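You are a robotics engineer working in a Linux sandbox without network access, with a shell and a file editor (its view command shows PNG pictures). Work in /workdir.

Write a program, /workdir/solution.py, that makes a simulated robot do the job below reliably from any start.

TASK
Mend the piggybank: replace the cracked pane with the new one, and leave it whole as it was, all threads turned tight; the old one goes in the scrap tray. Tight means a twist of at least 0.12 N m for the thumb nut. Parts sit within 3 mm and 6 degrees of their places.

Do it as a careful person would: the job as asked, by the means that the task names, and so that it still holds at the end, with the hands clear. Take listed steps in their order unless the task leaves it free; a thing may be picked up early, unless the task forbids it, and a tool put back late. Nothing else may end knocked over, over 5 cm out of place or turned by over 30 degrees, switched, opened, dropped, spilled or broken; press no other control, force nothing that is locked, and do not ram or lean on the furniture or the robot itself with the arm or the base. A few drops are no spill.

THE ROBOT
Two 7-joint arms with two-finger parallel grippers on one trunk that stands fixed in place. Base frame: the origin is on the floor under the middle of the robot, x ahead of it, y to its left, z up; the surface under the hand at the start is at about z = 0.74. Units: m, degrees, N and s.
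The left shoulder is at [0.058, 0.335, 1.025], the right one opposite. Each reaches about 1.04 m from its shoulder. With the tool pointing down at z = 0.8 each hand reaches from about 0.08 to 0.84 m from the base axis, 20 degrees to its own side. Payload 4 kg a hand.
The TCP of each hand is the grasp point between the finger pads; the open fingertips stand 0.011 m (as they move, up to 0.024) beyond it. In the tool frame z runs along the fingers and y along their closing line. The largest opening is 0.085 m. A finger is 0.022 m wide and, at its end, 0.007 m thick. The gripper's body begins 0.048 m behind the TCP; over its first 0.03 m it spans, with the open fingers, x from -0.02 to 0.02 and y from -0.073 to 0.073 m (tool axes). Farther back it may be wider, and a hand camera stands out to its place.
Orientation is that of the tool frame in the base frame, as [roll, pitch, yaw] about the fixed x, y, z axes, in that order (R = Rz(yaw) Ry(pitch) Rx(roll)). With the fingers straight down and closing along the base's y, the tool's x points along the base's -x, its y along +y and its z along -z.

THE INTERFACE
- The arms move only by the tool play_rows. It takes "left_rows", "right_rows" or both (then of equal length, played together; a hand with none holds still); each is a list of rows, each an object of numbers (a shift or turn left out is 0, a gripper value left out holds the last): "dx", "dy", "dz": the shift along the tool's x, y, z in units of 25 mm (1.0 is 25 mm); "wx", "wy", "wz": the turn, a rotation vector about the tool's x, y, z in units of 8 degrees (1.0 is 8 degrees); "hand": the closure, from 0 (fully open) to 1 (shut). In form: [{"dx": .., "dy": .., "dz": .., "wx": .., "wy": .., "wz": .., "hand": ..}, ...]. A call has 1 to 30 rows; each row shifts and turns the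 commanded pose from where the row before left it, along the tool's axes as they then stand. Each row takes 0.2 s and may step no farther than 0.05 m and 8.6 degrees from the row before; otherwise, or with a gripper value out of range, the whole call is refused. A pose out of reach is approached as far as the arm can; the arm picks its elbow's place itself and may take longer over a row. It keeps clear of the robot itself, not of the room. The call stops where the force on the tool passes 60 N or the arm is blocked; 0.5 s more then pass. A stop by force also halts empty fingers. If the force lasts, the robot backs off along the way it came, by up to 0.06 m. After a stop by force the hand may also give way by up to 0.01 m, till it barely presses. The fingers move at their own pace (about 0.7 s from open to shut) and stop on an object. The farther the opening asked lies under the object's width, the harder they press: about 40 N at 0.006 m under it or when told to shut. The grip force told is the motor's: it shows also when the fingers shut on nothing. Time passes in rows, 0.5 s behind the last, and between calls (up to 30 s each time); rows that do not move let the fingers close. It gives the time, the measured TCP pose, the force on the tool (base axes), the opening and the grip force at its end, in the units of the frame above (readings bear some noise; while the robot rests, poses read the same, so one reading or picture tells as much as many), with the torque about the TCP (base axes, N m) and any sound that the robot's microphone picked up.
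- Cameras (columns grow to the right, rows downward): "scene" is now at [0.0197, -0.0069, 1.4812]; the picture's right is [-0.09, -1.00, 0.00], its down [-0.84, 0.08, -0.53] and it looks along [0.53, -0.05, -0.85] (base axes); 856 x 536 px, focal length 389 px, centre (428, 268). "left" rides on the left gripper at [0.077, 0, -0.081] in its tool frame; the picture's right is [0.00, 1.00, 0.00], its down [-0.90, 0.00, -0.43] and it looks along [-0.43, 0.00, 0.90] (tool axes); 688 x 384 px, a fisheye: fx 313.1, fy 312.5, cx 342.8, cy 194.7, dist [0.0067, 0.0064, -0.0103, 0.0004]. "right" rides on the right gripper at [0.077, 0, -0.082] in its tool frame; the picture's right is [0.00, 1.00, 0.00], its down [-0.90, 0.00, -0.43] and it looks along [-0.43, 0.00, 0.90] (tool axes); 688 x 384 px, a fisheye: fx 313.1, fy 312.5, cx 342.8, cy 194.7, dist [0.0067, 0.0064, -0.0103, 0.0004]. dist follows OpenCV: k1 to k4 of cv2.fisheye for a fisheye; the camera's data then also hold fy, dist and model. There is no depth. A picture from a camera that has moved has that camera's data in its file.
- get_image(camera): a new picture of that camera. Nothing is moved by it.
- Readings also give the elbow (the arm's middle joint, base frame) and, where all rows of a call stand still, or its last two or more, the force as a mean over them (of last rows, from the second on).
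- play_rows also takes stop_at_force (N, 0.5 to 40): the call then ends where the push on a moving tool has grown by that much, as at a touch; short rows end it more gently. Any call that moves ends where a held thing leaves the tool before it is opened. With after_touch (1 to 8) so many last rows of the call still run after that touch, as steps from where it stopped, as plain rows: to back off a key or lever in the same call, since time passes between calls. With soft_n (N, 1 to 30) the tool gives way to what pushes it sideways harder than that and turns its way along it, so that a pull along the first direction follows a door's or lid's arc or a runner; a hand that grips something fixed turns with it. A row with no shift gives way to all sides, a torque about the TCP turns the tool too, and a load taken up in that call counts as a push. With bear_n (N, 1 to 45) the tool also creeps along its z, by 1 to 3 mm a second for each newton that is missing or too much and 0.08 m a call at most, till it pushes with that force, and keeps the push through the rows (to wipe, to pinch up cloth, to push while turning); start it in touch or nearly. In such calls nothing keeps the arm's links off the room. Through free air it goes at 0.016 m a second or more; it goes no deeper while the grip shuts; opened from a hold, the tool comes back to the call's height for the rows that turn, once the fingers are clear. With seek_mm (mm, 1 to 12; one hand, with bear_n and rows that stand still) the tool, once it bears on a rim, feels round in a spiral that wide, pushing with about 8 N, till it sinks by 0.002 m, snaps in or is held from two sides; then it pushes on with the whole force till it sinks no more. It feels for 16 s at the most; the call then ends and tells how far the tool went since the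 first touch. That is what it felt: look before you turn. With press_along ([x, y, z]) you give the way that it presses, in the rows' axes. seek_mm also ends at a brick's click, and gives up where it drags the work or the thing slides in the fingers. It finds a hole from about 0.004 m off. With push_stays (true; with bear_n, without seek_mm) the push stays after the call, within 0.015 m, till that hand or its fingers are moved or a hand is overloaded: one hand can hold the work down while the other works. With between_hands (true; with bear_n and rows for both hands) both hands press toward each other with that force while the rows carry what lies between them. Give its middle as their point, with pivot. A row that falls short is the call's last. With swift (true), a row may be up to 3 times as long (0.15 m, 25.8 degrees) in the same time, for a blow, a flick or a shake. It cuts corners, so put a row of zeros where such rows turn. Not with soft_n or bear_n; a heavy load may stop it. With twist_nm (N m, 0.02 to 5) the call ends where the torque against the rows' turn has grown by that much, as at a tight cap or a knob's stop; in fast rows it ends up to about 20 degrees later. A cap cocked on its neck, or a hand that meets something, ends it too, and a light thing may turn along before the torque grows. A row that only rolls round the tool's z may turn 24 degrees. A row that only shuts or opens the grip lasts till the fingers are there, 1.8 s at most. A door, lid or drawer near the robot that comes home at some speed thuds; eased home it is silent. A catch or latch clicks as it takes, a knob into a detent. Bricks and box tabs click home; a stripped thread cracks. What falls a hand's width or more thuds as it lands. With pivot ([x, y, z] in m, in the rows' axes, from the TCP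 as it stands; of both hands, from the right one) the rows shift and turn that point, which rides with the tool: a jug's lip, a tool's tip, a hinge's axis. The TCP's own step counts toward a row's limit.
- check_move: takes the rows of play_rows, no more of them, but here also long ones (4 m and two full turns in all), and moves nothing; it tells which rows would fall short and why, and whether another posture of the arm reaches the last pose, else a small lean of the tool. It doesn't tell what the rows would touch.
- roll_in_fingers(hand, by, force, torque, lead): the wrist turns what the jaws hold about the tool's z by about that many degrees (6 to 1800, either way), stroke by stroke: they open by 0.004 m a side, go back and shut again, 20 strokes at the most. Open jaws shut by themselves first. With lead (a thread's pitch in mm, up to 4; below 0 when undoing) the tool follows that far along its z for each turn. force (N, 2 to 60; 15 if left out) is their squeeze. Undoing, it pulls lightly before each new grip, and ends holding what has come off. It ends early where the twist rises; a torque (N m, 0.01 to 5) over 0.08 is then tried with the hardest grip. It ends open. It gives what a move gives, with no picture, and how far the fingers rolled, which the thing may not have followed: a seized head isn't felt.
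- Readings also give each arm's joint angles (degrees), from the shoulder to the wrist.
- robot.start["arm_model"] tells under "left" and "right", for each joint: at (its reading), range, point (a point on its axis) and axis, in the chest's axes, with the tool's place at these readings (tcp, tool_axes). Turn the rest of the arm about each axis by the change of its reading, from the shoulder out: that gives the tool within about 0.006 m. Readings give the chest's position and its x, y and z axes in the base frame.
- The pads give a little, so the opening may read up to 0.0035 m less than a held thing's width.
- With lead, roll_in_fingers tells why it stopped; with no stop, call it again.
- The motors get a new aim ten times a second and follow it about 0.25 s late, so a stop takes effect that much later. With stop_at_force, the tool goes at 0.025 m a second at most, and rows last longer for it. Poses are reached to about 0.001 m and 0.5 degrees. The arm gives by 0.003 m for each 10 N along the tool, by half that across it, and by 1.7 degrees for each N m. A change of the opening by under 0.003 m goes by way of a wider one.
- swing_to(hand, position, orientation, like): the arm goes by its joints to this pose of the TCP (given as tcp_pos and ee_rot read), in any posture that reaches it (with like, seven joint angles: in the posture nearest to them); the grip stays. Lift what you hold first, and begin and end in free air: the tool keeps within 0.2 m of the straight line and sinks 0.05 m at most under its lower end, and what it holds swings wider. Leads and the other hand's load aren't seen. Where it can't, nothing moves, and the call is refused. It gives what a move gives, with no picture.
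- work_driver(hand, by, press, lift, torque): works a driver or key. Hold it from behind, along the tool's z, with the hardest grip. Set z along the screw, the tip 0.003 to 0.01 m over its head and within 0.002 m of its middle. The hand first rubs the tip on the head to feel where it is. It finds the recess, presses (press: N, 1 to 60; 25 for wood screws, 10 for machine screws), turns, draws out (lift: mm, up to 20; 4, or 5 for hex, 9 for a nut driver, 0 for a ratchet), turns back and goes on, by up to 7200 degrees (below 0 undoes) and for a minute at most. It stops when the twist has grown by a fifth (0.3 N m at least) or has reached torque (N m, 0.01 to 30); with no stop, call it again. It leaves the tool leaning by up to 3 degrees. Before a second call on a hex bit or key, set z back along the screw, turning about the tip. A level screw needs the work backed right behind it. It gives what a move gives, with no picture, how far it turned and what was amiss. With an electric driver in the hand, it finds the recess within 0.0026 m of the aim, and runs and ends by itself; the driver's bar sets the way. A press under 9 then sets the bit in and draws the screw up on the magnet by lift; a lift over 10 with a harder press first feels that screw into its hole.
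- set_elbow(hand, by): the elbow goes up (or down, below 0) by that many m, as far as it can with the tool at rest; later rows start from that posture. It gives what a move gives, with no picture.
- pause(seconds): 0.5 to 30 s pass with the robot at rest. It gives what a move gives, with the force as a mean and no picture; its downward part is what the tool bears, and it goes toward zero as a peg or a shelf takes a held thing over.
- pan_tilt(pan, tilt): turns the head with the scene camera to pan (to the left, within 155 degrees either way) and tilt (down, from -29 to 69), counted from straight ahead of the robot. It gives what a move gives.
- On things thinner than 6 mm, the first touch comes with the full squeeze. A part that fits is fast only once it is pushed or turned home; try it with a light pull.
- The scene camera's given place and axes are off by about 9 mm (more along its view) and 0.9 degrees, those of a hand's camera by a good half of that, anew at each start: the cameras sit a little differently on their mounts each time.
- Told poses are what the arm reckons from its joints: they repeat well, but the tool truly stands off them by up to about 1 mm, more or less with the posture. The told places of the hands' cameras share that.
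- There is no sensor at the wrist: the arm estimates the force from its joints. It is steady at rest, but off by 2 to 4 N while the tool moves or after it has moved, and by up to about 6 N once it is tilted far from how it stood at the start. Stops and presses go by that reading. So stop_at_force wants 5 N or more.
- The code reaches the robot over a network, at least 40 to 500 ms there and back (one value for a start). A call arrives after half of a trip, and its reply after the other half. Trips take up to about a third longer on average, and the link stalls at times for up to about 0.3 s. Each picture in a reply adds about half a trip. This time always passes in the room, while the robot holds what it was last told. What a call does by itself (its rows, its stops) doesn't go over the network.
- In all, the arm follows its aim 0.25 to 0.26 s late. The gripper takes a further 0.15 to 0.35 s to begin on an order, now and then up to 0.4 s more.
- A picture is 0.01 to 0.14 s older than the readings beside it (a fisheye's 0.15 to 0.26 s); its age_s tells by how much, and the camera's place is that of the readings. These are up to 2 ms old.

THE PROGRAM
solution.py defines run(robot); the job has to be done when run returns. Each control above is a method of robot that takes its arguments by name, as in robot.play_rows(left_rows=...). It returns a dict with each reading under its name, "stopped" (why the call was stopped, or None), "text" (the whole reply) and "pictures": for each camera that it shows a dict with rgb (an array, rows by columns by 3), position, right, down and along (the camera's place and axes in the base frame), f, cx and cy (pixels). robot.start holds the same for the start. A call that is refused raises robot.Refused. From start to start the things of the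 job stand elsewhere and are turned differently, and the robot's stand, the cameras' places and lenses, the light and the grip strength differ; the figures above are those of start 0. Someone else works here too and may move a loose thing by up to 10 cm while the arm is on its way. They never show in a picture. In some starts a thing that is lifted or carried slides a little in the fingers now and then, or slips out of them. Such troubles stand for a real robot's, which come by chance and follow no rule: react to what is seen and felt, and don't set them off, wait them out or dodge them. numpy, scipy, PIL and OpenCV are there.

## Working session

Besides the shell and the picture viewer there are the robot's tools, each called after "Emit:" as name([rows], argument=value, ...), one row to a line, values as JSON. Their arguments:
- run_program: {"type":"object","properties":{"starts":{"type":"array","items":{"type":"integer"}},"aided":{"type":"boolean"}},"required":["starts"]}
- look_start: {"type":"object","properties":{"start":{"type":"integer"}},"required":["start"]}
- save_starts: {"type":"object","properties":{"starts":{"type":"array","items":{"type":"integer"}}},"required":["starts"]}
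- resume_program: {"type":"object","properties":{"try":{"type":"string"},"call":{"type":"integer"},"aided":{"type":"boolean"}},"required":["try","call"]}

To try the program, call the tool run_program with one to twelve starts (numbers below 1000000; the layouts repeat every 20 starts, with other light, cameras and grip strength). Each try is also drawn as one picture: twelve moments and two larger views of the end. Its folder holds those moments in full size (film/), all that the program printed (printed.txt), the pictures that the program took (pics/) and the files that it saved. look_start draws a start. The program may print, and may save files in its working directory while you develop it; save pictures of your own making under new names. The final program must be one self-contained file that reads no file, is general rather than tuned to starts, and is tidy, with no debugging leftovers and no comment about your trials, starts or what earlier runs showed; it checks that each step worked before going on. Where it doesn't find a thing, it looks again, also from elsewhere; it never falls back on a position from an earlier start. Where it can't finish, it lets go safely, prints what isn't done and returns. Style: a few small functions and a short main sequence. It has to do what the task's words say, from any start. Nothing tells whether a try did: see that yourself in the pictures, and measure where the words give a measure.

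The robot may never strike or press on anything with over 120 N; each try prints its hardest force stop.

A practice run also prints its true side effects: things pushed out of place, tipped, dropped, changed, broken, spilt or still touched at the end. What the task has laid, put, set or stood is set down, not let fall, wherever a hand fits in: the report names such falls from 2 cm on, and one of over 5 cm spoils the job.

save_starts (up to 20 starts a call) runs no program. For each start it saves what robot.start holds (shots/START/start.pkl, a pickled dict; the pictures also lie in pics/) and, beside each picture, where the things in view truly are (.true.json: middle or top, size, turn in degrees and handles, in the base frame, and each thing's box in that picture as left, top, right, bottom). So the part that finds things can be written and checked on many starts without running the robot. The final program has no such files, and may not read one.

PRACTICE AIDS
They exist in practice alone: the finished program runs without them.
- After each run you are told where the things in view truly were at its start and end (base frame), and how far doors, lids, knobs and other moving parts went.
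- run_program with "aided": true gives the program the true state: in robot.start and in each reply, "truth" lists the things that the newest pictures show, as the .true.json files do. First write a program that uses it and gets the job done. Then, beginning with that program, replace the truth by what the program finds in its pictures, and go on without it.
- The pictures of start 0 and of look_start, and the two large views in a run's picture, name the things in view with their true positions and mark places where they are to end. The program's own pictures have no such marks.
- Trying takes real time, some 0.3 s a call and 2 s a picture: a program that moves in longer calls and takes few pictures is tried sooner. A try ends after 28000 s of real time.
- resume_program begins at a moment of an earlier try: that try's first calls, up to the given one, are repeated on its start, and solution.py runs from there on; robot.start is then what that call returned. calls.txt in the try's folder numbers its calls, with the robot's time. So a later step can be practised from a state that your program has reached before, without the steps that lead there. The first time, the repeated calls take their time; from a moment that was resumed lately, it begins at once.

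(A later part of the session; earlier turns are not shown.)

View /workdir/view/all.png

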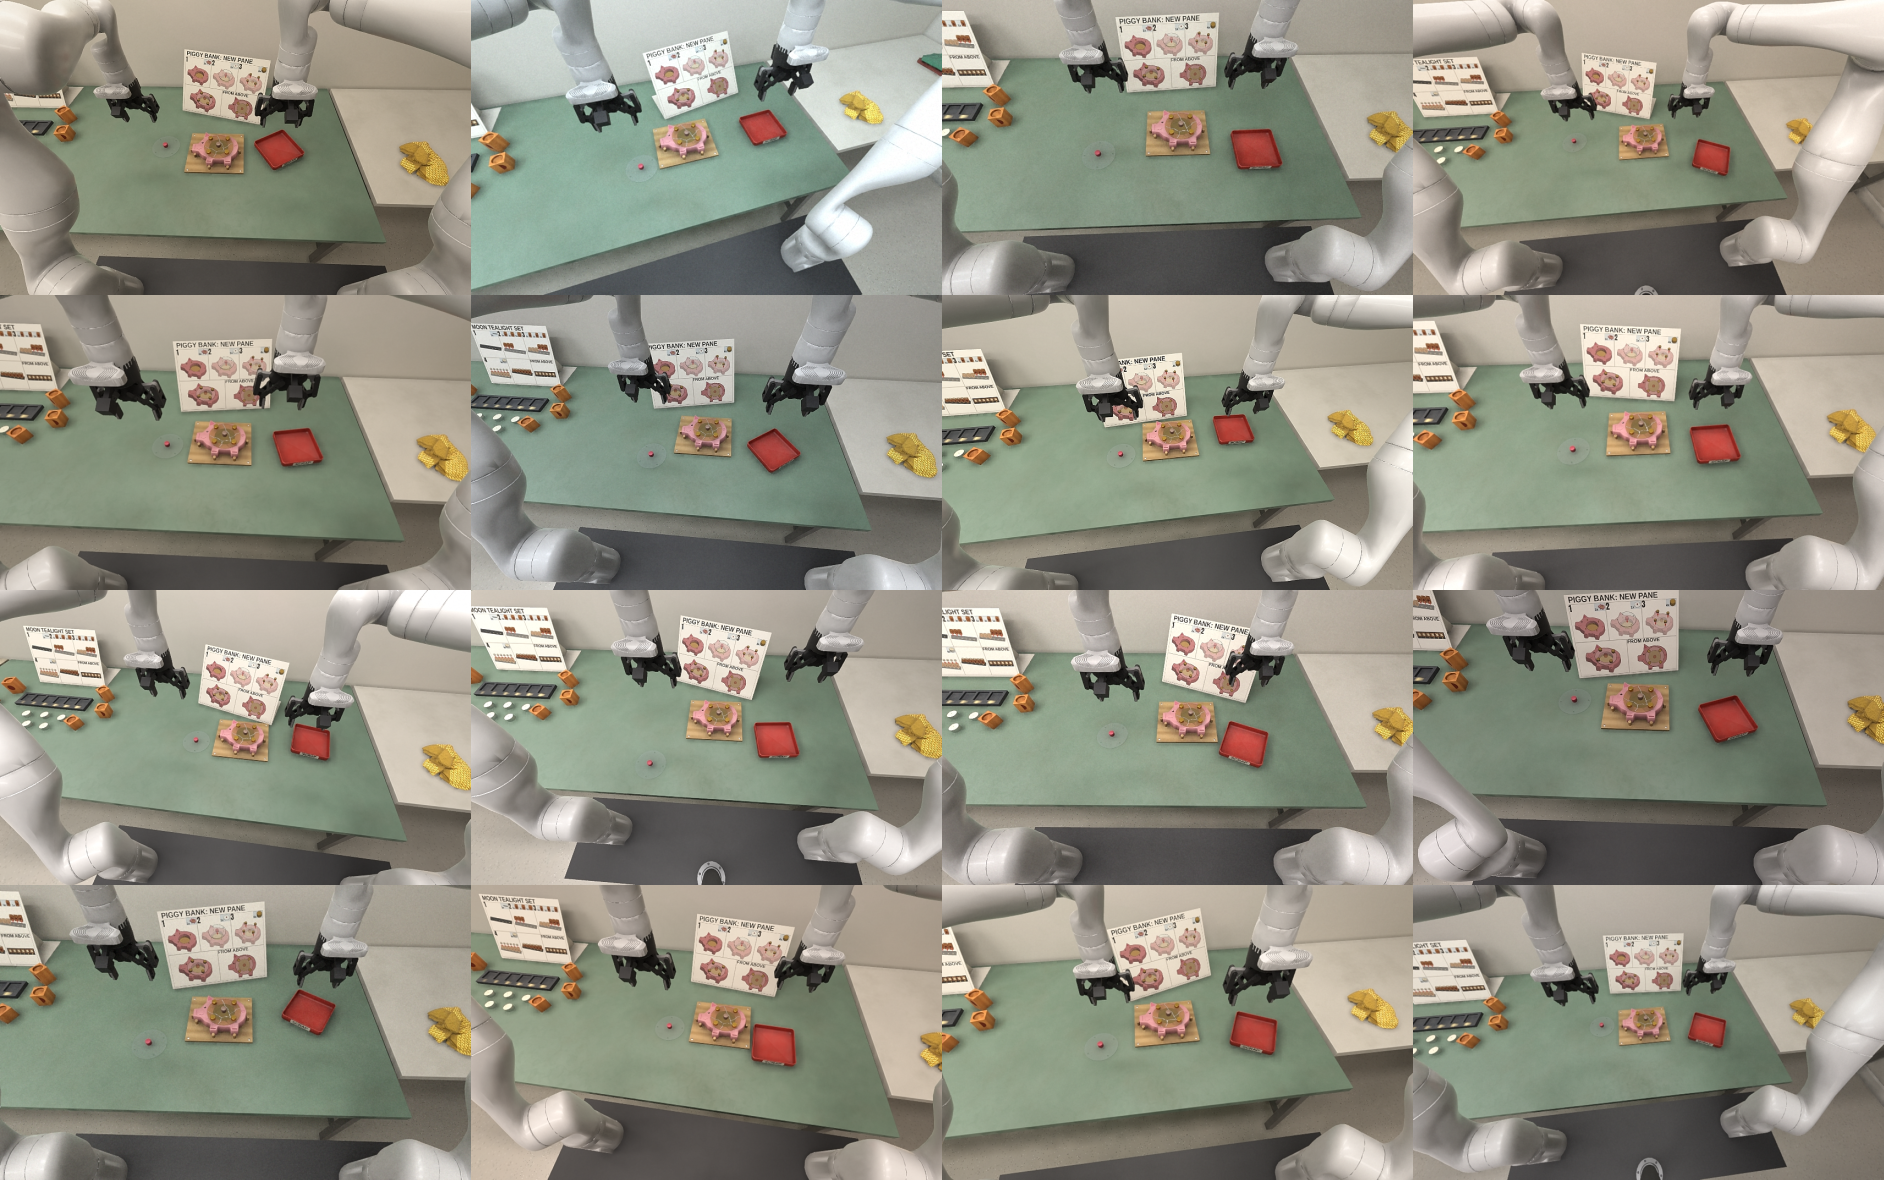

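```bash
cd /workdir && mkdir -p dev && cat > dev/base.py <<'EOF'
import pickle
import numpy as np
from scipy.spatial.transform import Rotation as Rot

def down(yaw=0.0, lean=0.0):
    return Rot.from_euler('z', yaw, degrees=True).as_matrix() @ Rot.from_euler('y', lean, degrees=True).as_matrix() @ np.diag([-1., 1., -1.])

class Arm:
    def __init__(s, robot, side):
        s.robot, s.side = robot, side
        s.take(robot.start)
        s.hand = None
        s.n = 0
    def take(s, r):
        s.r = r
        s.pos = np.array(r[s.side + '_tcp_pos'])
        s.R = Rot.from_euler('xyz', r[s.side + '_ee_rot'], degrees=True).as_matrix()
        s.gap = r[s.side + '_finger_gap']
        s.force = np.array(r[s.side + '_force'])
        return r
    def show(s, tag, full=False):
        r = s.r
        print(tag, 't', r.get('clock'), *[(k[len(s.side)+1:], r[k]) for k in r if k.startswith(s.side) and 'elbow' not in k], 'stopped', r.get('stopped'))
        if full:
            print('   |', '\n   | '.join(l for l in r['text'].split('\n') if not l.startswith(('left_', 'right_', 'chest', 'head', 'clock'))))
    def rows(s, pos=None, R=None, step=0.03, turn=8.0, hand=None):
        pos = s.pos if pos is None else np.array(pos, float)
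        R = s.R if R is None else R
        w = Rot.from_matrix(s.R.T @ R).as_rotvec()
        n = int(max(1, np.ceil(np.linalg.norm(pos - s.pos) / step), np.ceil(np.degrees(np.linalg.norm(w)) / turn)))
        out = []
        for i in range(n):
            Ri = s.R @ Rot.from_rotvec(w * i / n).as_matrix()
            d = Ri.T @ (pos - s.pos) / n / 0.025
            a = np.degrees(w) / n / 8
            row = dict(zip(('dx', 'dy', 'dz', 'wx', 'wy', 'wz'), map(float, (*d, *a))))
            if hand is not None:
                row['hand'] = hand
            out.append(row)
        return out
    def play(s, rows, **kw):
        for i in range(0, len(rows), 30):
            s.take(s.robot.play_rows(**{s.side + '_rows': rows[i:i + 30]}, **kw))
            if s.r['stopped']:
                break
        return s.r
    def go(s, pos=None, R=None, step=0.03, hand=None, **kw):
        return s.play(s.rows(pos, R, step, hand=hand), **kw)
    def grip(s, gap):
        return s.play([{'hand': float(np.clip(1 - gap / 0.085, 0, 1))}])
    def look(s, tag=None):
        r = s.robot.get_image(camera=s.side)
        if tag:
            pickle.dump(r, open(f'{tag}.pkl', 'wb'))
        return r['pictures'][s.side]

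def truth(r, name):
    t = r['truth']
    if isinstance(t, dict):
        t = t.get('things', t)
    return [x for x in t if x['name'] == name]
EOF
cat > dev/e1.py <<'EOF'
def run(robot):
    print(type(robot.start['truth']), str(robot.start['truth'])[:600])
    L, Rr = Arm(robot, 'left'), Arm(robot, 'right')
    c = np.array([0.55, 0, 0.797])
    p = np.array([0.576, 0.256, 0.752])
    L.go([p[0]-0.02, p[1], 0.86], down()); L.show('L', True)
    print(L.r['pictures'].keys())
    L.look('pane_a')
    L.go([p[0], p[1], 0.80], down()); L.show('L')
    L.look('pane_b')
    L.go([p[0]+0.07, p[1], 0.80], down(0, 0)); L.show('L')
    L.look('pane_c')
    L.go([p[0], p[1], 0.95], down()); L.show('L')
    Rr.go([c[0], c[1], 0.93], down()); Rr.show('R')
    Rr.look('pig_a')
    Rr.go([c[0], c[1], 0.85], down()); Rr.show('R')
    Rr.look('pig_b')
    n = np.array([0.512, -0.038, 0.796])
    Rr.grip(0.04); Rr.show('grip', True)
    Rr.go([n[0], n[1], 0.84], down()); Rr.show('R')
    Rr.look('nut_a')
    Rr.go([n[0], n[1], 0.815], down()); Rr.show('R')
    Rr.look('nut_b')
    for g in (0.03, 0.02, 0.01, 0.0, 0.04):
        Rr.go([n[0], n[1], 0.86], down())
        Rr.grip(g); Rr.show(f'grip {g}')
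        Rr.look(f'grip_{int(g*1000)}')
EOF
cat dev/base.py dev/e1.py > solution.py
```

```text
(no output)
```

Emit:
run_program(starts=[0], aided=true)

```text
start 0: the program ran to its end; ended at 25 s after 31 calls; force stops 0; side effects: none; picture: runs/002_start0/film.png
truly, at the start (base frame, m): new pane middle [0.576, 0.256, 0.752], turned 116.0 degrees; thumb nut middle [0.588, -0.038, 0.796], turned -90.0 degrees; thumb nut middle [0.588, 0.038, 0.796], turned -90.0 degrees; thumb nut middle [0.512, 0.038, 0.796], turned -90.0 degrees; thumb nut middle [0.512, -0.038, 0.796], turned -90.0 degrees; cracked pane middle [0.55, 0.0, 0.797], turned -90.0 degrees; pig scrap top [0.409, -0.257, 0.744], turned -111.0 degrees; scrap tray middle [0.409, -0.257, 0.754], turned -111.0 degrees; piggy bank middle [0.552, 0.015, 0.773], turned -90.0 degrees
truly, at the end (base frame, m): new pane middle [0.576, 0.256, 0.752], turned 116.0 degrees; thumb nut middle [0.588, -0.038, 0.796], turned -90.0 degrees; thumb nut middle [0.588, 0.038, 0.796], turned -90.0 degrees; thumb nut middle [0.512, 0.038, 0.796], turned -90.0 degrees; thumb nut middle [0.512, -0.038, 0.796], turned -90.0 degrees; cracked pane middle [0.55, 0.0, 0.797], turned -90.0 degrees; pig scrap top [0.409, -0.257, 0.744], turned -111.0 degrees; piggy bank middle [0.552, 0.015, 0.773], turned -90.0 degrees; scrap tray middle [0.409, -0.257, 0.754], turned -111.0 degrees; leaflet middle [0.88, -0.063, 0.873], turned -99.0 degrees
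3.1 ('tcp_pos', [0.5116, -0.0386, 0.8399]) ('ee_rot', [179.9, 0.2, -180.0]) ('force', [-1.5, -1.6, -3.3]) ('ft_torque', [0.36, -0.14, -0.03]) ('finger_gap', 0.0403) ('grip_force', 0.1) ('joint angles', [4.6, 55.6, -56.0, 82.8, 48.1, 67.1, 112.2]) ("joints allow a turn about the tool's z of", [360.0, -70.0]) stopped None
R t 14.0 ('tcp_pos', [0.5122, -0.0371, 0.8152]) ('ee_rot', [-180.0, 0.0, 180.0]) ('force', [0.6, -2.0, -2.3]) ('ft_torque', [0.36, -0.11, 0.18]) ('finger_gap', 0.0403) ('grip_force', 0.1) ('joint angles', [5.3, 57.6, -54.5, 83.5, 49.5, 64.7, 111.3]) ("joints allow a turn about the tool's z of", [360.0, -70.0]) stopped None
grip 0.03 t 16.2 ('tcp_pos', [0.5121, -0.0385, 0.8602]) ('ee_rot', [179.9, 0.1, 180.0]) ('force', [-0.5, -1.4, -1.8]) ('mean force', [-0.66, -1.16, -1.94]) ('ft_torque', [0.19, -0.34, 0.13]) ('finger_gap', 0.0304) ('grip_force', 0.1) ('joint angles', [4.5, 54.1, -56.6, 81.3, 46.3, 69.3, 113.6]) ("joints allow a turn about the tool's z of", [360.0, -70.0]) stopped None
grip 0.02 t 18.3 ('tcp_pos', [0.5121, -0.0375, 0.8594]) ('ee_rot', [179.9, -0.4, -180.0]) ('force', [-0.5, -2.3, -1.4]) ('mean force', [-0.79, -2.27, -1.63]) ('ft_torque', [0.31, -0.16, 0.11]) ('finger_gap', 0.0203) ('grip_force', 0.0) ('joint angles', [4.6, 54.5, -56.7, 80.7, 46.0, 69.7, 114.0]) ("joints allow a turn about the tool's z of", [360.0, -70.0]) stopped None
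grip 0.01 t 20.6 ('tcp_pos', [0.5119, -0.0386, 0.8606]) ('ee_rot', [179.9, 0.1, 180.0]) ('force', [-1.3, -1.0, -2.0]) ('mean force', [-1.73, -1.36, -2.11]) ('ft_torque', [0.15, -0.33, -0.01]) ('finger_gap', 0.0104) ('grip_force', 0.0) ('joint angles', [4.5, 54.0, -56.6, 81.3, 46.2, 69.3, 113.7]) ("joints allow a turn about the tool's z of", [360.0, -70.0]) stopped None
grip 0.0 t 22.7 ('tcp_pos', [0.5121, -0.0375, 0.8594]) ('ee_rot', [179.9, 0.1, 180.0]) ('force', [0.0, -2.0, -0.6]) ('mean force', [-0.04, -2.01, -0.64]) ('ft_torque', [0.32, -0.16, -0.01]) ('finger_gap', 0.0) ('grip_force', 29.0) ('joint angles', [4.6, 54.2, -56.5, 81.2, 46.3, 69.3, 113.6]) ("joints allow a turn about the tool's z of", [360.0, -70.0]) stopped None
grip 0.04 t 25.1 ('tcp_pos', [0.5118, -0.038, 0.8602]) ('ee_rot', [-179.6, 0.0, 180.0]) ('force', [-1.4, -0.6, -3.2]) ('mean force', [-1.24, -0.6, -2.88]) ('ft_torque', [0.05, -0.34, -0.04]) ('finger_gap', 0.04) ('grip_force', 0.0) ('joint angles', [5.0, 54.1, -56.3, 80.9, 46.3, 69.9, 113.6]) ("joints allow a turn about the tool's z of", [360.0, -70.0]) stopped None
```

```bash
cd /workdir && ls runs/002_start0 runs/002_start0/* | head -60; cut -c1-420 runs/002_start0/printed.txt | head -24; cat runs/002_start0/calls.txt | cut -c1-200 | head
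```

```text
runs/002_start0/calls.txt
runs/002_start0/film.png
runs/002_start0/grip_0.pkl
runs/002_start0/grip_10.pkl
runs/002_start0/grip_20.pkl
runs/002_start0/grip_30.pkl
runs/002_start0/grip_40.pkl
runs/002_start0/nut_a.pkl
runs/002_start0/nut_b.pkl
runs/002_start0/pane_a.pkl
runs/002_start0/pane_b.pkl
runs/002_start0/pane_c.pkl
runs/002_start0/pig_a.pkl
runs/002_start0/pig_b.pkl
runs/002_start0/printed.txt
runs/002_start0/solution.py

runs/002_start0:
calls.txt
film
film.png
grip_0.pkl
grip_10.pkl
grip_20.pkl
grip_30.pkl
grip_40.pkl
nut_a.pkl
nut_b.pkl
pane_a.pkl
pane_b.pkl
pane_c.pkl
pics
pig_a.pkl
pig_b.pkl
printed.txt
solution.py

runs/002_start0/film:
00_0s.png
01_0s.png
02_6s.png
03_6s.png
04_12s.png
05_12s.png
06_17s.png
07_17s.png
08_23s.png
09_23s.png
10_25s.png
11_25s.png

runs/002_start0/pics:
000_left.json
000_left.png
000_right.json
000_right.png
000_scene.json
000_scene.png
002_left.json
002_left.png
<class 'list'> [{'name': 'new pane', 'centre': [0.576, 0.256, 0.752], 'size': [0.128, 0.128, 0.024], 'yaw': 116.0, 'tilt': 0, 'foot_top_z': [0.74, 0.764]}, {'name': 'thumb nut', 'centre': [0.588, -0.038, 0.796], 'size': [0.02, 0.02, 0.015], 'yaw': -90.0, 'tilt': 0, 'foot_top_z': [0.789, 0.804]}, {'name': 'thumb nut', 'centre': [0.588, 0.038, 0.796], 'size': [0.02, 0.02, 0.015], 'yaw': -90.0, 'tilt': 0, 'foot_top_z': 
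L t 1.8 ('tcp_pos', [0.5563, 0.2554, 0.8596]) ('ee_rot', [179.9, 0.1, 179.8]) ('force', [2.3, -1.6, -1.3]) ('ft_torque', [0.23, 0.19, 0.13]) ('finger_gap', 0.0851) ('grip_force', 0.1) ('joint angles', [-17.5, 45.6, -45.3, 89.6, 36.0, 60.2, 142.6]) ("joints allow a turn about the tool's z of", [50.0, -360.0]) stopped None
   | left joints allow a turn about the tool's z of: [50.0, -360.0]
dict_keys([])
L t 3.1 ('tcp_pos', [0.5755, 0.256, 0.7998]) ('ee_rot', [179.9, -0.1, -179.7]) ('force', [0.3, -2.6, -0.6]) ('ft_torque', [0.44, -0.13, 0.06]) ('finger_gap', 0.0851) ('grip_force', 0.1) ('joint angles', [-15.1, 52.3, -41.6, 88.2, 39.8, 55.2, 140.8]) ("joints allow a turn about the tool's z of", [50.0, -360.0]) stopped None
L t 4.5 ('tcp_pos', [0.6457, 0.2562, 0.8006]) ('ee_rot', [180.0, -0.3, 179.8]) ('force', [-1.2, -0.7, -1.2]) ('ft_torque', [0.09, -0.19, 0.07]) ('finger_gap', 0.0851) ('grip_force', 0.0) ('joint angles', [-12.0, 59.0, -41.4, 71.0, 39.0, 64.1, 148.1]) ("joints allow a turn about the tool's z of", [40.0, -360.0]) stopped None
L t 6.4 ('tcp_pos', [0.5752, 0.2566, 0.9491]) ('ee_rot', [-179.6, 0.2, 180.0]) ('force', [0.6, -1.5, -1.4]) ('ft_torque', [0.26, -0.09, 0.1]) ('finger_gap', 0.0851) ('grip_force', 0.0) ('joint angles', [-18.1, 41.4, -48.4, 78.3, 30.8, 73.4, 148.4]) ("joints allow a turn about the tool's z of", [50.0, -360.0]) stopped None
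R t 9.0 ('tcp_pos', [0.5495, 0.0003, 0.93]) ('ee_rot', [-179.8, 0.0, -180.0]) ('force', [0.9, -0.9, -2.5]) ('ft_torque', [0.11, 0.03, -0.06]) ('finger_gap', 0.0851) ('grip_force', 0.1) ('joint angles', [11.4, 54.8, -57.3, 61.7, 43.8, 83.5, 120.4]) ("joints allow a turn about the tool's z of", [340.0, -60.0]) stopped None
R t 10.4 ('tcp_pos', [0.5505, 0.0002, 0.8497]) ('ee_rot', [180.0, 0.0, 180.0]) ('force', [-1.2, -1.0, -0.6]) ('ft_torque', [0.18, -0.34, -0.12]) ('finger_gap', 0.0851) ('grip_force', 0.1) ('joint angles', [10.7, 59.4, -54.2, 68.4, 46.7, 73.6, 117.5]) ("joints allow a turn about the tool's z of", [350.0, -60.0]) stopped None
grip t 12.1 ('tcp_pos', [0.5506, -0.0002, 0.8496]) ('ee_rot', [180.0, 0.0, 180.0]) ('force', [-1.2, -0.8, -1.3]) ('mean force', [-1.07, -0.89, -1.21]) ('ft_torque', [0.11, -0.34, -0.08]) ('finger_gap', 0.0403) ('grip_force', 0.0) ('joint angles', [10.6, 59.4, -54.2, 68.5, 46.7, 73.6, 117.5]) ("joints allow a turn about the tool's z of", [350.0, -60.0]) stopped None
   | right joints allow a turn about the tool's z of: [350.0, -60.0]
R t 13.1 ('tcp_pos', [0.5116, -0.0386, 0.8399]) ('ee_rot', [179.9, 0.2, -180.0]) ('force', [-1.5, -1.6, -3.3]) ('ft_torque', [0.36, -0.14, -0.03]) ('finger_gap', 0.0403) ('grip_force', 0.1) ('joint angles', [4.6, 55.6, -56.0, 82.8, 48.1, 67.1, 112.2]) ("joints allow a turn about the tool's z of", [360.0, -70.0]) stopped None
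R t 14.0 ('tcp_pos', [0.5122, -0.0371, 0.8152]) ('ee_rot', [-180.0, 0.0, 180.0]) ('force', [0.6, -2.0, -2.3]) ('ft_torque', [0.36, -0.11, 0.18]) ('finger_gap', 0.0403) ('grip_force', 0.1) ('joint angles', [5.3, 57.6, -54.5, 83.5, 49.5, 64.7, 111.3]) ("joints allow a turn about the tool's z of", [360.0, -70.0]) stopped None
grip 0.03 t 16.2 ('tcp_pos', [0.5121, -0.0385, 0.8602]) ('ee_rot', [179.9, 0.1, 180.0]) ('force', [-0.5, -1.4, -1.8]) ('mean force', [-0.66, -1.16, -1.94]) ('ft_torque', [0.19, -0.34, 0.13]) ('finger_gap', 0.0304) ('grip_force', 0.1) ('joint angles', [4.5, 54.1, -56.6, 81.3, 46.3, 69.3, 113.6]) ("joints allow a turn about the tool's z of", [360.0, -70.0]) stopped None
grip 0.02 t 18.3 ('tcp_pos', [0.5121, -0.0375, 0.8594]) ('ee_rot', [179.9, -0.4, -180.0]) ('force', [-0.5, -2.3, -1.4]) ('mean force', [-0.79, -2.27, -1.63]) ('ft_torque', [0.31, -0.16, 0.11]) ('finger_gap', 0.0203) ('grip_force', 0.0) ('joint angles', [4.6, 54.5, -56.7, 80.7, 46.0, 69.7, 114.0]) ("joints allow a turn about the tool's z of", [360.0, -70.0]) stopped None
grip 0.01 t 20.6 ('tcp_pos', [0.5119, -0.0386, 0.8606]) ('ee_rot', [179.9, 0.1, 180.0]) ('force', [-1.3, -1.0, -2.0]) ('mean force', [-1.73, -1.36, -2.11]) ('ft_torque', [0.15, -0.33, -0.01]) ('finger_gap', 0.0104) ('grip_force', 0.0) ('joint angles', [4.5, 54.0, -56.6, 81.3, 46.2, 69.3, 113.7]) ("joints allow a turn about the tool's z of", [360.0, -70.0]) stopped None
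grip 0.0 t 22.7 ('tcp_pos', [0.5121, -0.0375, 0.8594]) ('ee_rot', [179.9, 0.1, 180.0]) ('force', [0.0, -2.0, -0.6]) ('mean force', [-0.04, -2.01, -0.64]) ('ft_torque', [0.32, -0.16, -0.01]) ('finger_gap', 0.0) ('grip_force', 29.0) ('joint angles', [4.6, 54.2, -56.5, 81.2, 46.3, 69.3, 113.6]) ("joints allow a turn about the tool's z of", [360.0, -70.0]) stopped None
grip 0.04 t 25.1 ('tcp_pos', [0.5118, -0.038, 0.8602]) ('ee_rot', [-179.6, 0.0, 180.0]) ('force', [-1.4, -0.6, -3.2]) ('mean force', [-1.24, -0.6, -2.88]) ('ft_torque', [0.05, -0.34, -0.04]) ('finger_gap', 0.04) ('grip_force', 0.0) ('joint angles', [5.0, 54.1, -56.3, 80.9, 46.3, 69.9, 113.6]) ("joints allow a turn about the tool's z of", [360.0, -70.0]) stopped None
1 1.8 s play_rows
2 1.9 s get_image
3 3.1 s play_rows
4 3.2 s get_image
5 4.5 s play_rows
6 4.6 s get_image
7 6.4 s play_rows
8 9.0 s play_rows
9 9.1 s get_image
10 10.4 s play_rows
```

```bash
cd /workdir && cat > dev/mont.py <<'EOF'
import sys, pickle, cv2, numpy as np
out, cols, scale = sys.argv[1], int(sys.argv[2]), float(sys.argv[3])
ims=[]
for f in sys.argv[4:]:
    if f.endswith('.pkl'):
        r=pickle.load(open(f,'rb')); p=list(r['pictures'].values())[0] if 'pictures' in r else r; im=p['rgb'][...,::-1].copy()
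    else: im=cv2.imread(f)
    im=cv2.resize(im,None,fx=scale,fy=scale,interpolation=cv2.INTER_CUBIC if scale>1 else cv2.INTER_AREA)
    cv2.putText(im,f.split('/')[-1],(5,15),0,0.5,(0,255,255),1)
    ims.append(im)
h=max(i.shape[0] for i in ims); w=max(i.shape[1] for i in ims)
ims=[cv2.copyMakeBorder(i,0,h-i.shape[0],0,w-i.shape[1],0) for i in ims]
while len(ims)%cols: ims.append(np.zeros_like(ims[0]))
cv2.imwrite(out,np.vstack([np.hstack(ims[k:k+cols]) for k in range(0,len(ims),cols)]))
EOF
d=runs/002_start0; python3 dev/mont.py view/m.png 2 1.4 $d/pane_a.pkl $d/pane_b.pkl $d/pane_c.pkl $d/pig_a.pkl $d/pig_b.pkl $d/nut_b.pkl
```

```text
(no output)
```

View /workdir/view/m.png

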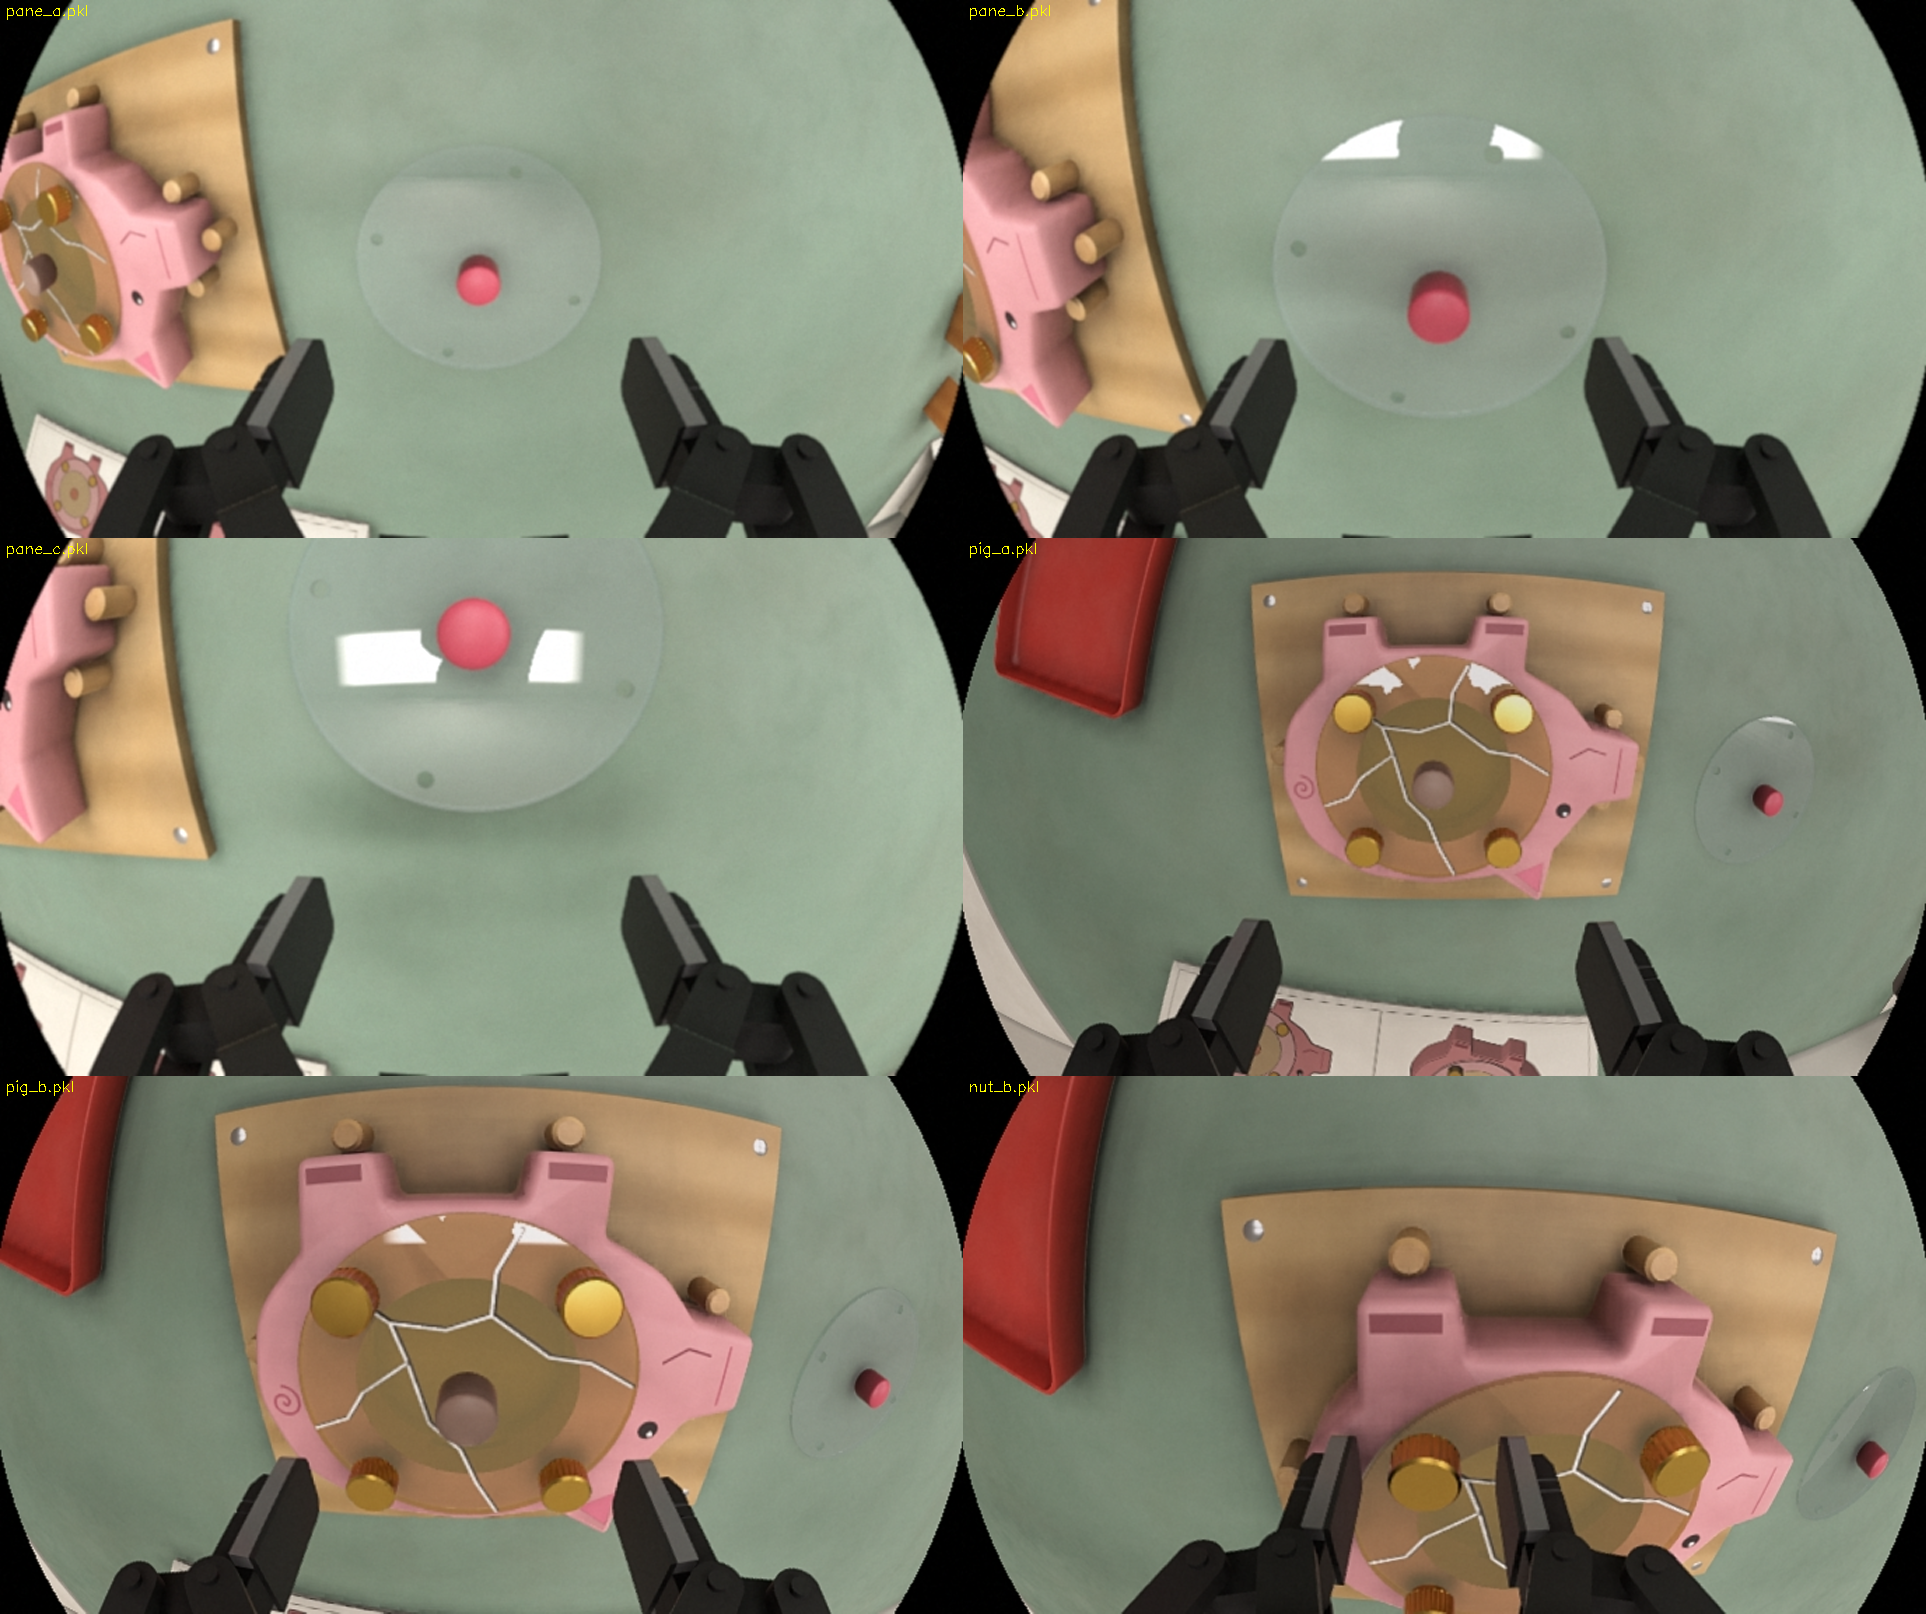

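```bash
cd /workdir && python3 - <<'EOF'
s=open('dev/base.py').read()
s=s.replace("""        s.take(robot.start)
        s.hand = None
""","""        s.take(robot.start)
        s.sync()
        s.hand = None
""")
s=s.replace("""        s.pos = np.array(r[s.side + '_tcp_pos'])
        s.R = Rot.from_euler('xyz', r[s.side + '_ee_rot'], degrees=True).as_matrix()
""","""        s.mpos = np.array(r[s.side + '_tcp_pos'])
        s.mR = Rot.from_euler('xyz', r[s.side + '_ee_rot'], degrees=True).as_matrix()
""")
s=s.replace("""    def show(s, tag, full=False):
        r = s.r
        print(tag, 't', r.get('clock'), *[(k[len(s.side)+1:], r[k]) for k in r if k.startswith(s.side) and 'elbow' not in k], 'stopped', r.get('stopped'))
""","""    def sync(s):
        s.pos, s.R = s.mpos.copy(), s.mR.copy()
    def show(s, tag, full=False):
        r = s.r; k = s.side
        print(tag, 't', r.get('clock'), 'cmd', s.pos.round(4).tolist(), 'pos', r[k+'_tcp_pos'], r[k+'_ee_rot'], 'F', r.get(k+'_mean force', r[k+'_force']), 'Tz', r[k+'_ft_torque'][2], 'gap', r[k+'_finger_gap'], r[k+'_grip_force'], 'j7', r[k+'_joint angles'][6], 'stop', r.get('stopped'))
""")
s=s.replace("""        return s.play(s.rows(pos, R, step, hand=hand), **kw)
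""","""        s.play(s.rows(pos, R, step, hand=hand), **kw)
        if s.r['stopped'] or 'bear_n' in kw or 'soft_n' in kw:
            s.sync()
        else:
            s.pos = s.pos if pos is None else np.array(pos, float)
            s.R = s.R if R is None else R
        return s.r
    def roll(s, **kw):
        s.take(s.robot.roll_in_fingers(hand=s.side, **kw))
        s.sync()
        return s.r
""")
s=s.replace("""        if tag:
            pickle""","""        s.lr = r
        if tag:
            pickle""")
s+='''
def tell(r, name):
    print('    truth', name, [(x['centre'], x['yaw'], x['tilt']) for x in truth(r, name)])
'''
open('dev/base.py','w').write(s)
EOF
cat > dev/e2.py <<'EOF'
def run(robot):
    L, A = Arm(robot, 'left'), Arm(robot, 'right')
    for g in (0.085, 0.04, 0.028, 0.02, 0.0):
        A.go([0.38, -0.05, 0.78], down()); A.grip(g); A.show('above')
        A.go([0.38, -0.05, 0.745], step=0.002, stop_at_force=6); A.show(f'touch {g}', True)
        A.go(A.pos + [0, 0, 0.02]); A.show('up')
    A.go([0.38, -0.05, 0.86], down()); A.grip(0.034)
    n = np.array([0.512, -0.038, 0.796])
    A.go([n[0], n[1], 0.84], down()); A.show('R')
    A.go([n[0], n[1], 0.815], down()); A.show('R')
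    A.grip(0.014); A.show('gripped')
    A.look('g0'); tell(A.lr, 'thumb nut')
    for i in range(8):
        A.roll(by=-360, force=40, lead=-1.0); A.show('roll', True)
        A.look(f'r{i}'); tell(A.lr, 'thumb nut')
        if A.gap < 0.023: break
EOF
cat dev/base.py dev/e2.py > solution.py
```

```text
(no output)
```

Emit:
run_program(starts=[0], aided=true)

```text
start 0: the program ran to its end; ended at 288 s after 40 calls; force stops 0; side effects: pig nut is still touched; picture: runs/003_start0/film.png
truly, at the start (base frame, m): new pane middle [0.576, 0.256, 0.752], turned 116.0 degrees; thumb nut middle [0.588, -0.038, 0.796], turned -90.0 degrees; thumb nut middle [0.588, 0.038, 0.796], turned -90.0 degrees; thumb nut middle [0.512, 0.038, 0.796], turned -90.0 degrees; thumb nut middle [0.512, -0.038, 0.796], turned -90.0 degrees; cracked pane middle [0.55, 0.0, 0.797], turned -90.0 degrees; pig scrap top [0.409, -0.257, 0.744], turned -111.0 degrees; scrap tray middle [0.409, -0.257, 0.754], turned -111.0 degrees; piggy bank middle [0.552, 0.015, 0.773], turned -90.0 degrees
truly, at the end (base frame, m): new pane middle [0.576, 0.256, 0.752], turned 116.0 degrees; thumb nut middle [0.587, -0.039, 0.796], turned -90.0 degrees; thumb nut middle [0.587, 0.037, 0.796], turned -90.0 degrees; thumb nut middle [0.511, 0.037, 0.796], turned -90.0 degrees; thumb nut middle [0.51, -0.04, 0.807], turned 141.0 degrees; cracked pane middle [0.549, -0.001, 0.797], turned -90.0 degrees; pig scrap top [0.409, -0.257, 0.744], turned -111.0 degrees; piggy bank middle [0.551, 0.013, 0.773], turned -90.0 degrees; scrap tray middle [0.409, -0.257, 0.754], turned -111.0 degrees; leaflet middle [0.88, -0.063, 0.873], turned -99.0 degrees
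top None
   | fingers rolled: -360.0
   | strokes: 3
    truth thumb nut [([0.588, -0.038, 0.796], -90.0, 0), ([0.588, 0.038, 0.796], -90.0, 0), ([0.512, 0.038, 0.796], -90.0, 0), ([0.512, -0.038, 0.797], -91.0, 0)]
roll t 114.1 cmd [0.5113, -0.0382, 0.8172] pos [0.5113, -0.0382, 0.8172] [-179.8, 0.2, 179.7] F [-2.28, -0.21, -0.91] Tz 0.1 gap 0.0307 0.1 j7 116.9 stop None
   | fingers rolled: -360.0
   | strokes: 3
    truth thumb nut [([0.588, -0.038, 0.796], -90.0, 0), ([0.588, 0.038, 0.796], -90.0, 0), ([0.512, 0.038, 0.796], -90.0, 0), ([0.512, -0.038, 0.798], -91.0, 0)]
roll t 152.4 cmd [0.5107, -0.0388, 0.818] pos [0.5107, -0.0388, 0.818] [179.8, 0.2, 179.6] F [-0.72, -0.34, -1.25] Tz 0.05 gap 0.0307 0.0 j7 117.8 stop None
   | fingers rolled: -360.0
   | strokes: 3
    truth thumb nut [([0.588, -0.039, 0.796], -90.0, 0), ([0.587, 0.038, 0.796], -90.0, 0), ([0.511, 0.037, 0.796], -90.0, 0), ([0.511, -0.039, 0.799], -91.0, 0)]
roll t 190.4 cmd [0.5101, -0.0393, 0.8191] pos [0.5101, -0.0393, 0.8191] [179.4, 0.1, 179.7] F [-0.85, -0.86, -2.04] Tz -0.02 gap 0.0307 0.1 j7 118.4 stop None
   | fingers rolled: -360.0
   | strokes: 3
    truth thumb nut [([0.588, -0.039, 0.796], -90.0, 0), ([0.587, 0.037, 0.796], -90.0, 0), ([0.511, 0.037, 0.796], -90.0, 0), ([0.511, -0.039, 0.8], -91.0, 0)]
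roll t 228.3 cmd [0.5095, -0.0395, 0.82] pos [0.5095, -0.0395, 0.82] [179.3, -0.3, -179.9] F [-0.82, -2.55, -0.75] Tz -0.07 gap 0.0307 0.0 j7 119.2 stop None
   | fingers rolled: -360.0
   | strokes: 3
    truth thumb nut [([0.587, -0.039, 0.796], -90.0, 0), ([0.587, 0.037, 0.796], -90.0, 0), ([0.511, 0.037, 0.796], -90.0, 0), ([0.511, -0.039, 0.8], -91.0, 0)]
roll t 266.6 cmd [0.5105, -0.0392, 0.821] pos [0.5105, -0.0392, 0.821] [179.5, -0.6, 179.9] F [-1.58, -1.72, -1.96] Tz 0.0 gap 0.0307 0.0 j7 119.6 stop None
   | fingers rolled: -360.0
   | strokes: 3
    truth thumb nut [([0.587, -0.039, 0.796], -90.0, 0), ([0.587, 0.037, 0.796], -90.0, 0), ([0.511, 0.037, 0.796], -90.0, 0), ([0.511, -0.039, 0.801], -92.0, 0)]
roll t 287.4 cmd [0.5098, -0.0403, 0.8272] pos [0.5098, -0.0403, 0.8272] [179.0, -0.5, -129.8] F [-1.8, -0.7, -2.4] Tz -0.02 gap 0.02 39.5 j7 164.0 stop it has come off its thread and is still held
   | fingers rolled: -230.0
   | strokes: 2
   | stopped: it has come off its thread and is still held
    truth thumb nut [([0.587, -0.039, 0.796], -90.0, 0), ([0.587, 0.037, 0.796], -90.0, 0), ([0.511, 0.037, 0.796], -90.0, 0), ([0.51, -0.04, 0.807], 141.0, 1)]
```

```bash
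cd /workdir && cat $(ls -d runs/* | tail -1)/printed.txt | grep -v "joints allow"
```

```text
above t 3.9 cmd [0.38, -0.05, 0.78] pos [0.3803, -0.05, 0.7798] [180.0, 0.1, 180.0] F [-0.54, -0.68, -1.47] Tz -0.02 gap 0.0851 0.0 j7 91.8 stop None
touch 0.085 t 8.2 cmd [0.3807, -0.0494, 0.7508] pos [0.3807, -0.0494, 0.7508] [180.0, 0.0, 180.0] F [-0.6, -0.4, -1.0] Tz 0.0 gap 0.0851 0.5 j7 88.6 stop stopped in row 18 (right hand): the force on the tool changed by as much as was asked; the commanded pose now lies on the row's line, as far along as the tool got
   | stopped in row 18 (right hand): the force on the tool changed by as much as was asked; the commanded pose now lies on the row's line, as far along as the tool got
up t 9.0 cmd [0.3807, -0.0494, 0.7708] pos [0.38, -0.05, 0.7714] [179.9, 0.1, 180.0] F [1.2, -0.5, -2.7] Tz -0.11 gap 0.0851 0.1 j7 90.4 stop None
above t 11.2 cmd [0.38, -0.05, 0.78] pos [0.3798, -0.0506, 0.78] [180.0, 0.1, 180.0] F [-1.14, -2.06, -1.09] Tz 0.02 gap 0.0403 0.1 j7 91.2 stop None
touch 0.04 t 14.3 cmd [0.3799, -0.0505, 0.7625] pos [0.3799, -0.0505, 0.7625] [180.0, 0.0, 180.0] F [0.3, -2.1, -1.4] Tz 0.14 gap 0.0403 0.2 j7 89.6 stop stopped in row 12 (right hand): the force on the tool changed by as much as was asked; the commanded pose now lies on the row's line, as far along as the tool got
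   | stopped in row 12 (right hand): the force on the tool changed by as much as was asked; the commanded pose now lies on the row's line, as far along as the tool got
up t 15.1 cmd [0.3799, -0.0505, 0.7825] pos [0.3796, -0.0509, 0.7824] [179.9, 0.2, -180.0] F [-0.7, -2.0, -2.7] Tz 0.04 gap 0.0403 0.0 j7 91.4 stop None
above t 17.0 cmd [0.38, -0.05, 0.78] pos [0.38, -0.0502, 0.7799] [180.0, 0.1, -180.0] F [0.01, -1.58, -1.58] Tz 0.11 gap 0.0285 0.2 j7 91.3 stop None
touch 0.028 t 20.0 cmd [0.3796, -0.05, 0.7638] pos [0.3796, -0.05, 0.7638] [-180.0, 0.0, 180.0] F [-1.7, -1.4, -1.4] Tz 0.12 gap 0.0285 0.1 j7 89.9 stop stopped in row 12 (right hand): the force on the tool changed by as much as was asked; the commanded pose now lies on the row's line, as far along as the tool got
   | stopped in row 12 (right hand): the force on the tool changed by as much as was asked; the commanded pose now lies on the row's line, as far along as the tool got
up t 20.8 cmd [0.3796, -0.05, 0.7838] pos [0.3804, -0.0498, 0.7846] [179.9, 0.2, -180.0] F [0.1, -1.2, -0.9] Tz -0.08 gap 0.0285 0.0 j7 91.8 stop None
above t 22.7 cmd [0.38, -0.05, 0.78] pos [0.38, -0.0499, 0.7796] [180.0, 0.0, 180.0] F [0.44, -1.86, -0.28] Tz -0.03 gap 0.0203 0.0 j7 91.5 stop None
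touch 0.02 t 25.6 cmd [0.3802, -0.0501, 0.764] pos [0.3802, -0.0501, 0.764] [180.0, 0.0, 180.0] F [-2.4, -1.2, -1.2] Tz 0.03 gap 0.0203 0.0 j7 90.1 stop stopped in row 11 (right hand): the force on the tool changed by as much as was asked; the commanded pose now lies on the row's line, as far along as the tool got
   | stopped in row 11 (right hand): the force on the tool changed by as much as was asked; the commanded pose now lies on the row's line, as far along as the tool got
up t 26.4 cmd [0.3802, -0.0501, 0.784] pos [0.3808, -0.0504, 0.7843] [179.9, 0.1, 180.0] F [-1.4, -1.1, -1.8] Tz 0.03 gap 0.0203 0.0 j7 92.0 stop None
above t 28.4 cmd [0.38, -0.05, 0.78] pos [0.3799, -0.0499, 0.7799] [180.0, 0.0, 180.0] F [0.04, -1.65, -1.96] Tz 0.07 gap 0.0 30.4 j7 91.6 stop None
touch 0.0 t 31.3 cmd [0.3804, -0.05, 0.7639] pos [0.3804, -0.05, 0.7639] [180.0, 0.0, 180.0] F [-1.0, 0.2, -1.0] Tz 0.09 gap 0.0 29.5 j7 90.3 stop stopped in row 12 (right hand): the force on the tool changed by as much as was asked; the commanded pose now lies on the row's line, as far along as the tool got
   | stopped in row 12 (right hand): the force on the tool changed by as much as was asked; the commanded pose now lies on the row's line, as far along as the tool got
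up t 32.1 cmd [0.3804, -0.05, 0.7839] pos [0.3799, -0.0498, 0.7845] [180.0, 0.1, 180.0] F [0.0, -1.3, -1.4] Tz 0.03 gap 0.0 29.6 j7 92.1 stop None
R t 36.2 cmd [0.512, -0.038, 0.84] pos [0.5121, -0.0373, 0.8399] [-180.0, -0.2, -179.9] F [-1.5, 0.3, -2.0] Tz 0.0 gap 0.0339 0.1 j7 114.1 stop None
R t 37.0 cmd [0.512, -0.038, 0.815] pos [0.5118, -0.0372, 0.8156] [180.0, 0.0, -180.0] F [-1.7, 0.1, -2.9] Tz 0.01 gap 0.0339 0.0 j7 112.8 stop None
gripped t 38.2 cmd [0.512, -0.038, 0.815] pos [0.5116, -0.0377, 0.8155] [-179.9, 0.0, -180.0] F [-0.85, -2.01, -2.09] Tz 0.05 gap 0.02 30.9 j7 112.7 stop None
    truth thumb nut [([0.588, -0.038, 0.796], -90.0, 0), ([0.588, 0.038, 0.796], -90.0, 0), ([0.512, 0.038, 0.796], -90.0, 0), ([0.512, -0.038, 0.796], -90.0, 0)]
roll t 75.7 cmd [0.5116, -0.0379, 0.8162] pos [0.5116, -0.0379, 0.8162] [-179.8, 0.0, 179.7] F [-0.92, -1.74, -1.75] Tz -0.06 gap 0.0307 0.0 j7 115.5 stop None
   | fingers rolled: -360.0
   | strokes: 3
    truth thumb nut [([0.588, -0.038, 0.796], -90.0, 0), ([0.588, 0.038, 0.796], -90.0, 0), ([0.512, 0.038, 0.796], -90.0, 0), ([0.512, -0.038, 0.797], -91.0, 0)]
roll t 114.1 cmd [0.5113, -0.0382, 0.8172] pos [0.5113, -0.0382, 0.8172] [-179.8, 0.2, 179.7] F [-2.28, -0.21, -0.91] Tz 0.1 gap 0.0307 0.1 j7 116.9 stop None
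   | fingers rolled: -360.0
   | strokes: 3
    truth thumb nut [([0.588, -0.038, 0.796], -90.0, 0), ([0.588, 0.038, 0.796], -90.0, 0), ([0.512, 0.038, 0.796], -90.0, 0), ([0.512, -0.038, 0.798], -91.0, 0)]
roll t 152.4 cmd [0.5107, -0.0388, 0.818] pos [0.5107, -0.0388, 0.818] [179.8, 0.2, 179.6] F [-0.72, -0.34, -1.25] Tz 0.05 gap 0.0307 0.0 j7 117.8 stop None
   | fingers rolled: -360.0
   | strokes: 3
    truth thumb nut [([0.588, -0.039, 0.796], -90.0, 0), ([0.587, 0.038, 0.796], -90.0, 0), ([0.511, 0.037, 0.796], -90.0, 0), ([0.511, -0.039, 0.799], -91.0, 0)]
roll t 190.4 cmd [0.5101, -0.0393, 0.8191] pos [0.5101, -0.0393, 0.8191] [179.4, 0.1, 179.7] F [-0.85, -0.86, -2.04] Tz -0.02 gap 0.0307 0.1 j7 118.4 stop None
   | fingers rolled: -360.0
   | strokes: 3
    truth thumb nut [([0.588, -0.039, 0.796], -90.0, 0), ([0.587, 0.037, 0.796], -90.0, 0), ([0.511, 0.037, 0.796], -90.0, 0), ([0.511, -0.039, 0.8], -91.0, 0)]
roll t 228.3 cmd [0.5095, -0.0395, 0.82] pos [0.5095, -0.0395, 0.82] [179.3, -0.3, -179.9] F [-0.82, -2.55, -0.75] Tz -0.07 gap 0.0307 0.0 j7 119.2 stop None
   | fingers rolled: -360.0
   | strokes: 3
    truth thumb nut [([0.587, -0.039, 0.796], -90.0, 0), ([0.587, 0.037, 0.796], -90.0, 0), ([0.511, 0.037, 0.796], -90.0, 0), ([0.511, -0.039, 0.8], -91.0, 0)]
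roll t 266.6 cmd [0.5105, -0.0392, 0.821] pos [0.5105, -0.0392, 0.821] [179.5, -0.6, 179.9] F [-1.58, -1.72, -1.96] Tz 0.0 gap 0.0307 0.0 j7 119.6 stop None
   | fingers rolled: -360.0
   | strokes: 3
    truth thumb nut [([0.587, -0.039, 0.796], -90.0, 0), ([0.587, 0.037, 0.796], -90.0, 0), ([0.511, 0.037, 0.796], -90.0, 0), ([0.511, -0.039, 0.801], -92.0, 0)]
roll t 287.4 cmd [0.5098, -0.0403, 0.8272] pos [0.5098, -0.0403, 0.8272] [179.0, -0.5, -129.8] F [-1.8, -0.7, -2.4] Tz -0.02 gap 0.02 39.5 j7 164.0 stop it has come off its thread and is still held
   | fingers rolled: -230.0
   | strokes: 2
   | stopped: it has come off its thread and is still held
    truth thumb nut [([0.587, -0.039, 0.796], -90.0, 0), ([0.587, 0.037, 0.796], -90.0, 0), ([0.511, 0.037, 0.796], -90.0, 0), ([0.51, -0.04, 0.807], 141.0, 1)]
```

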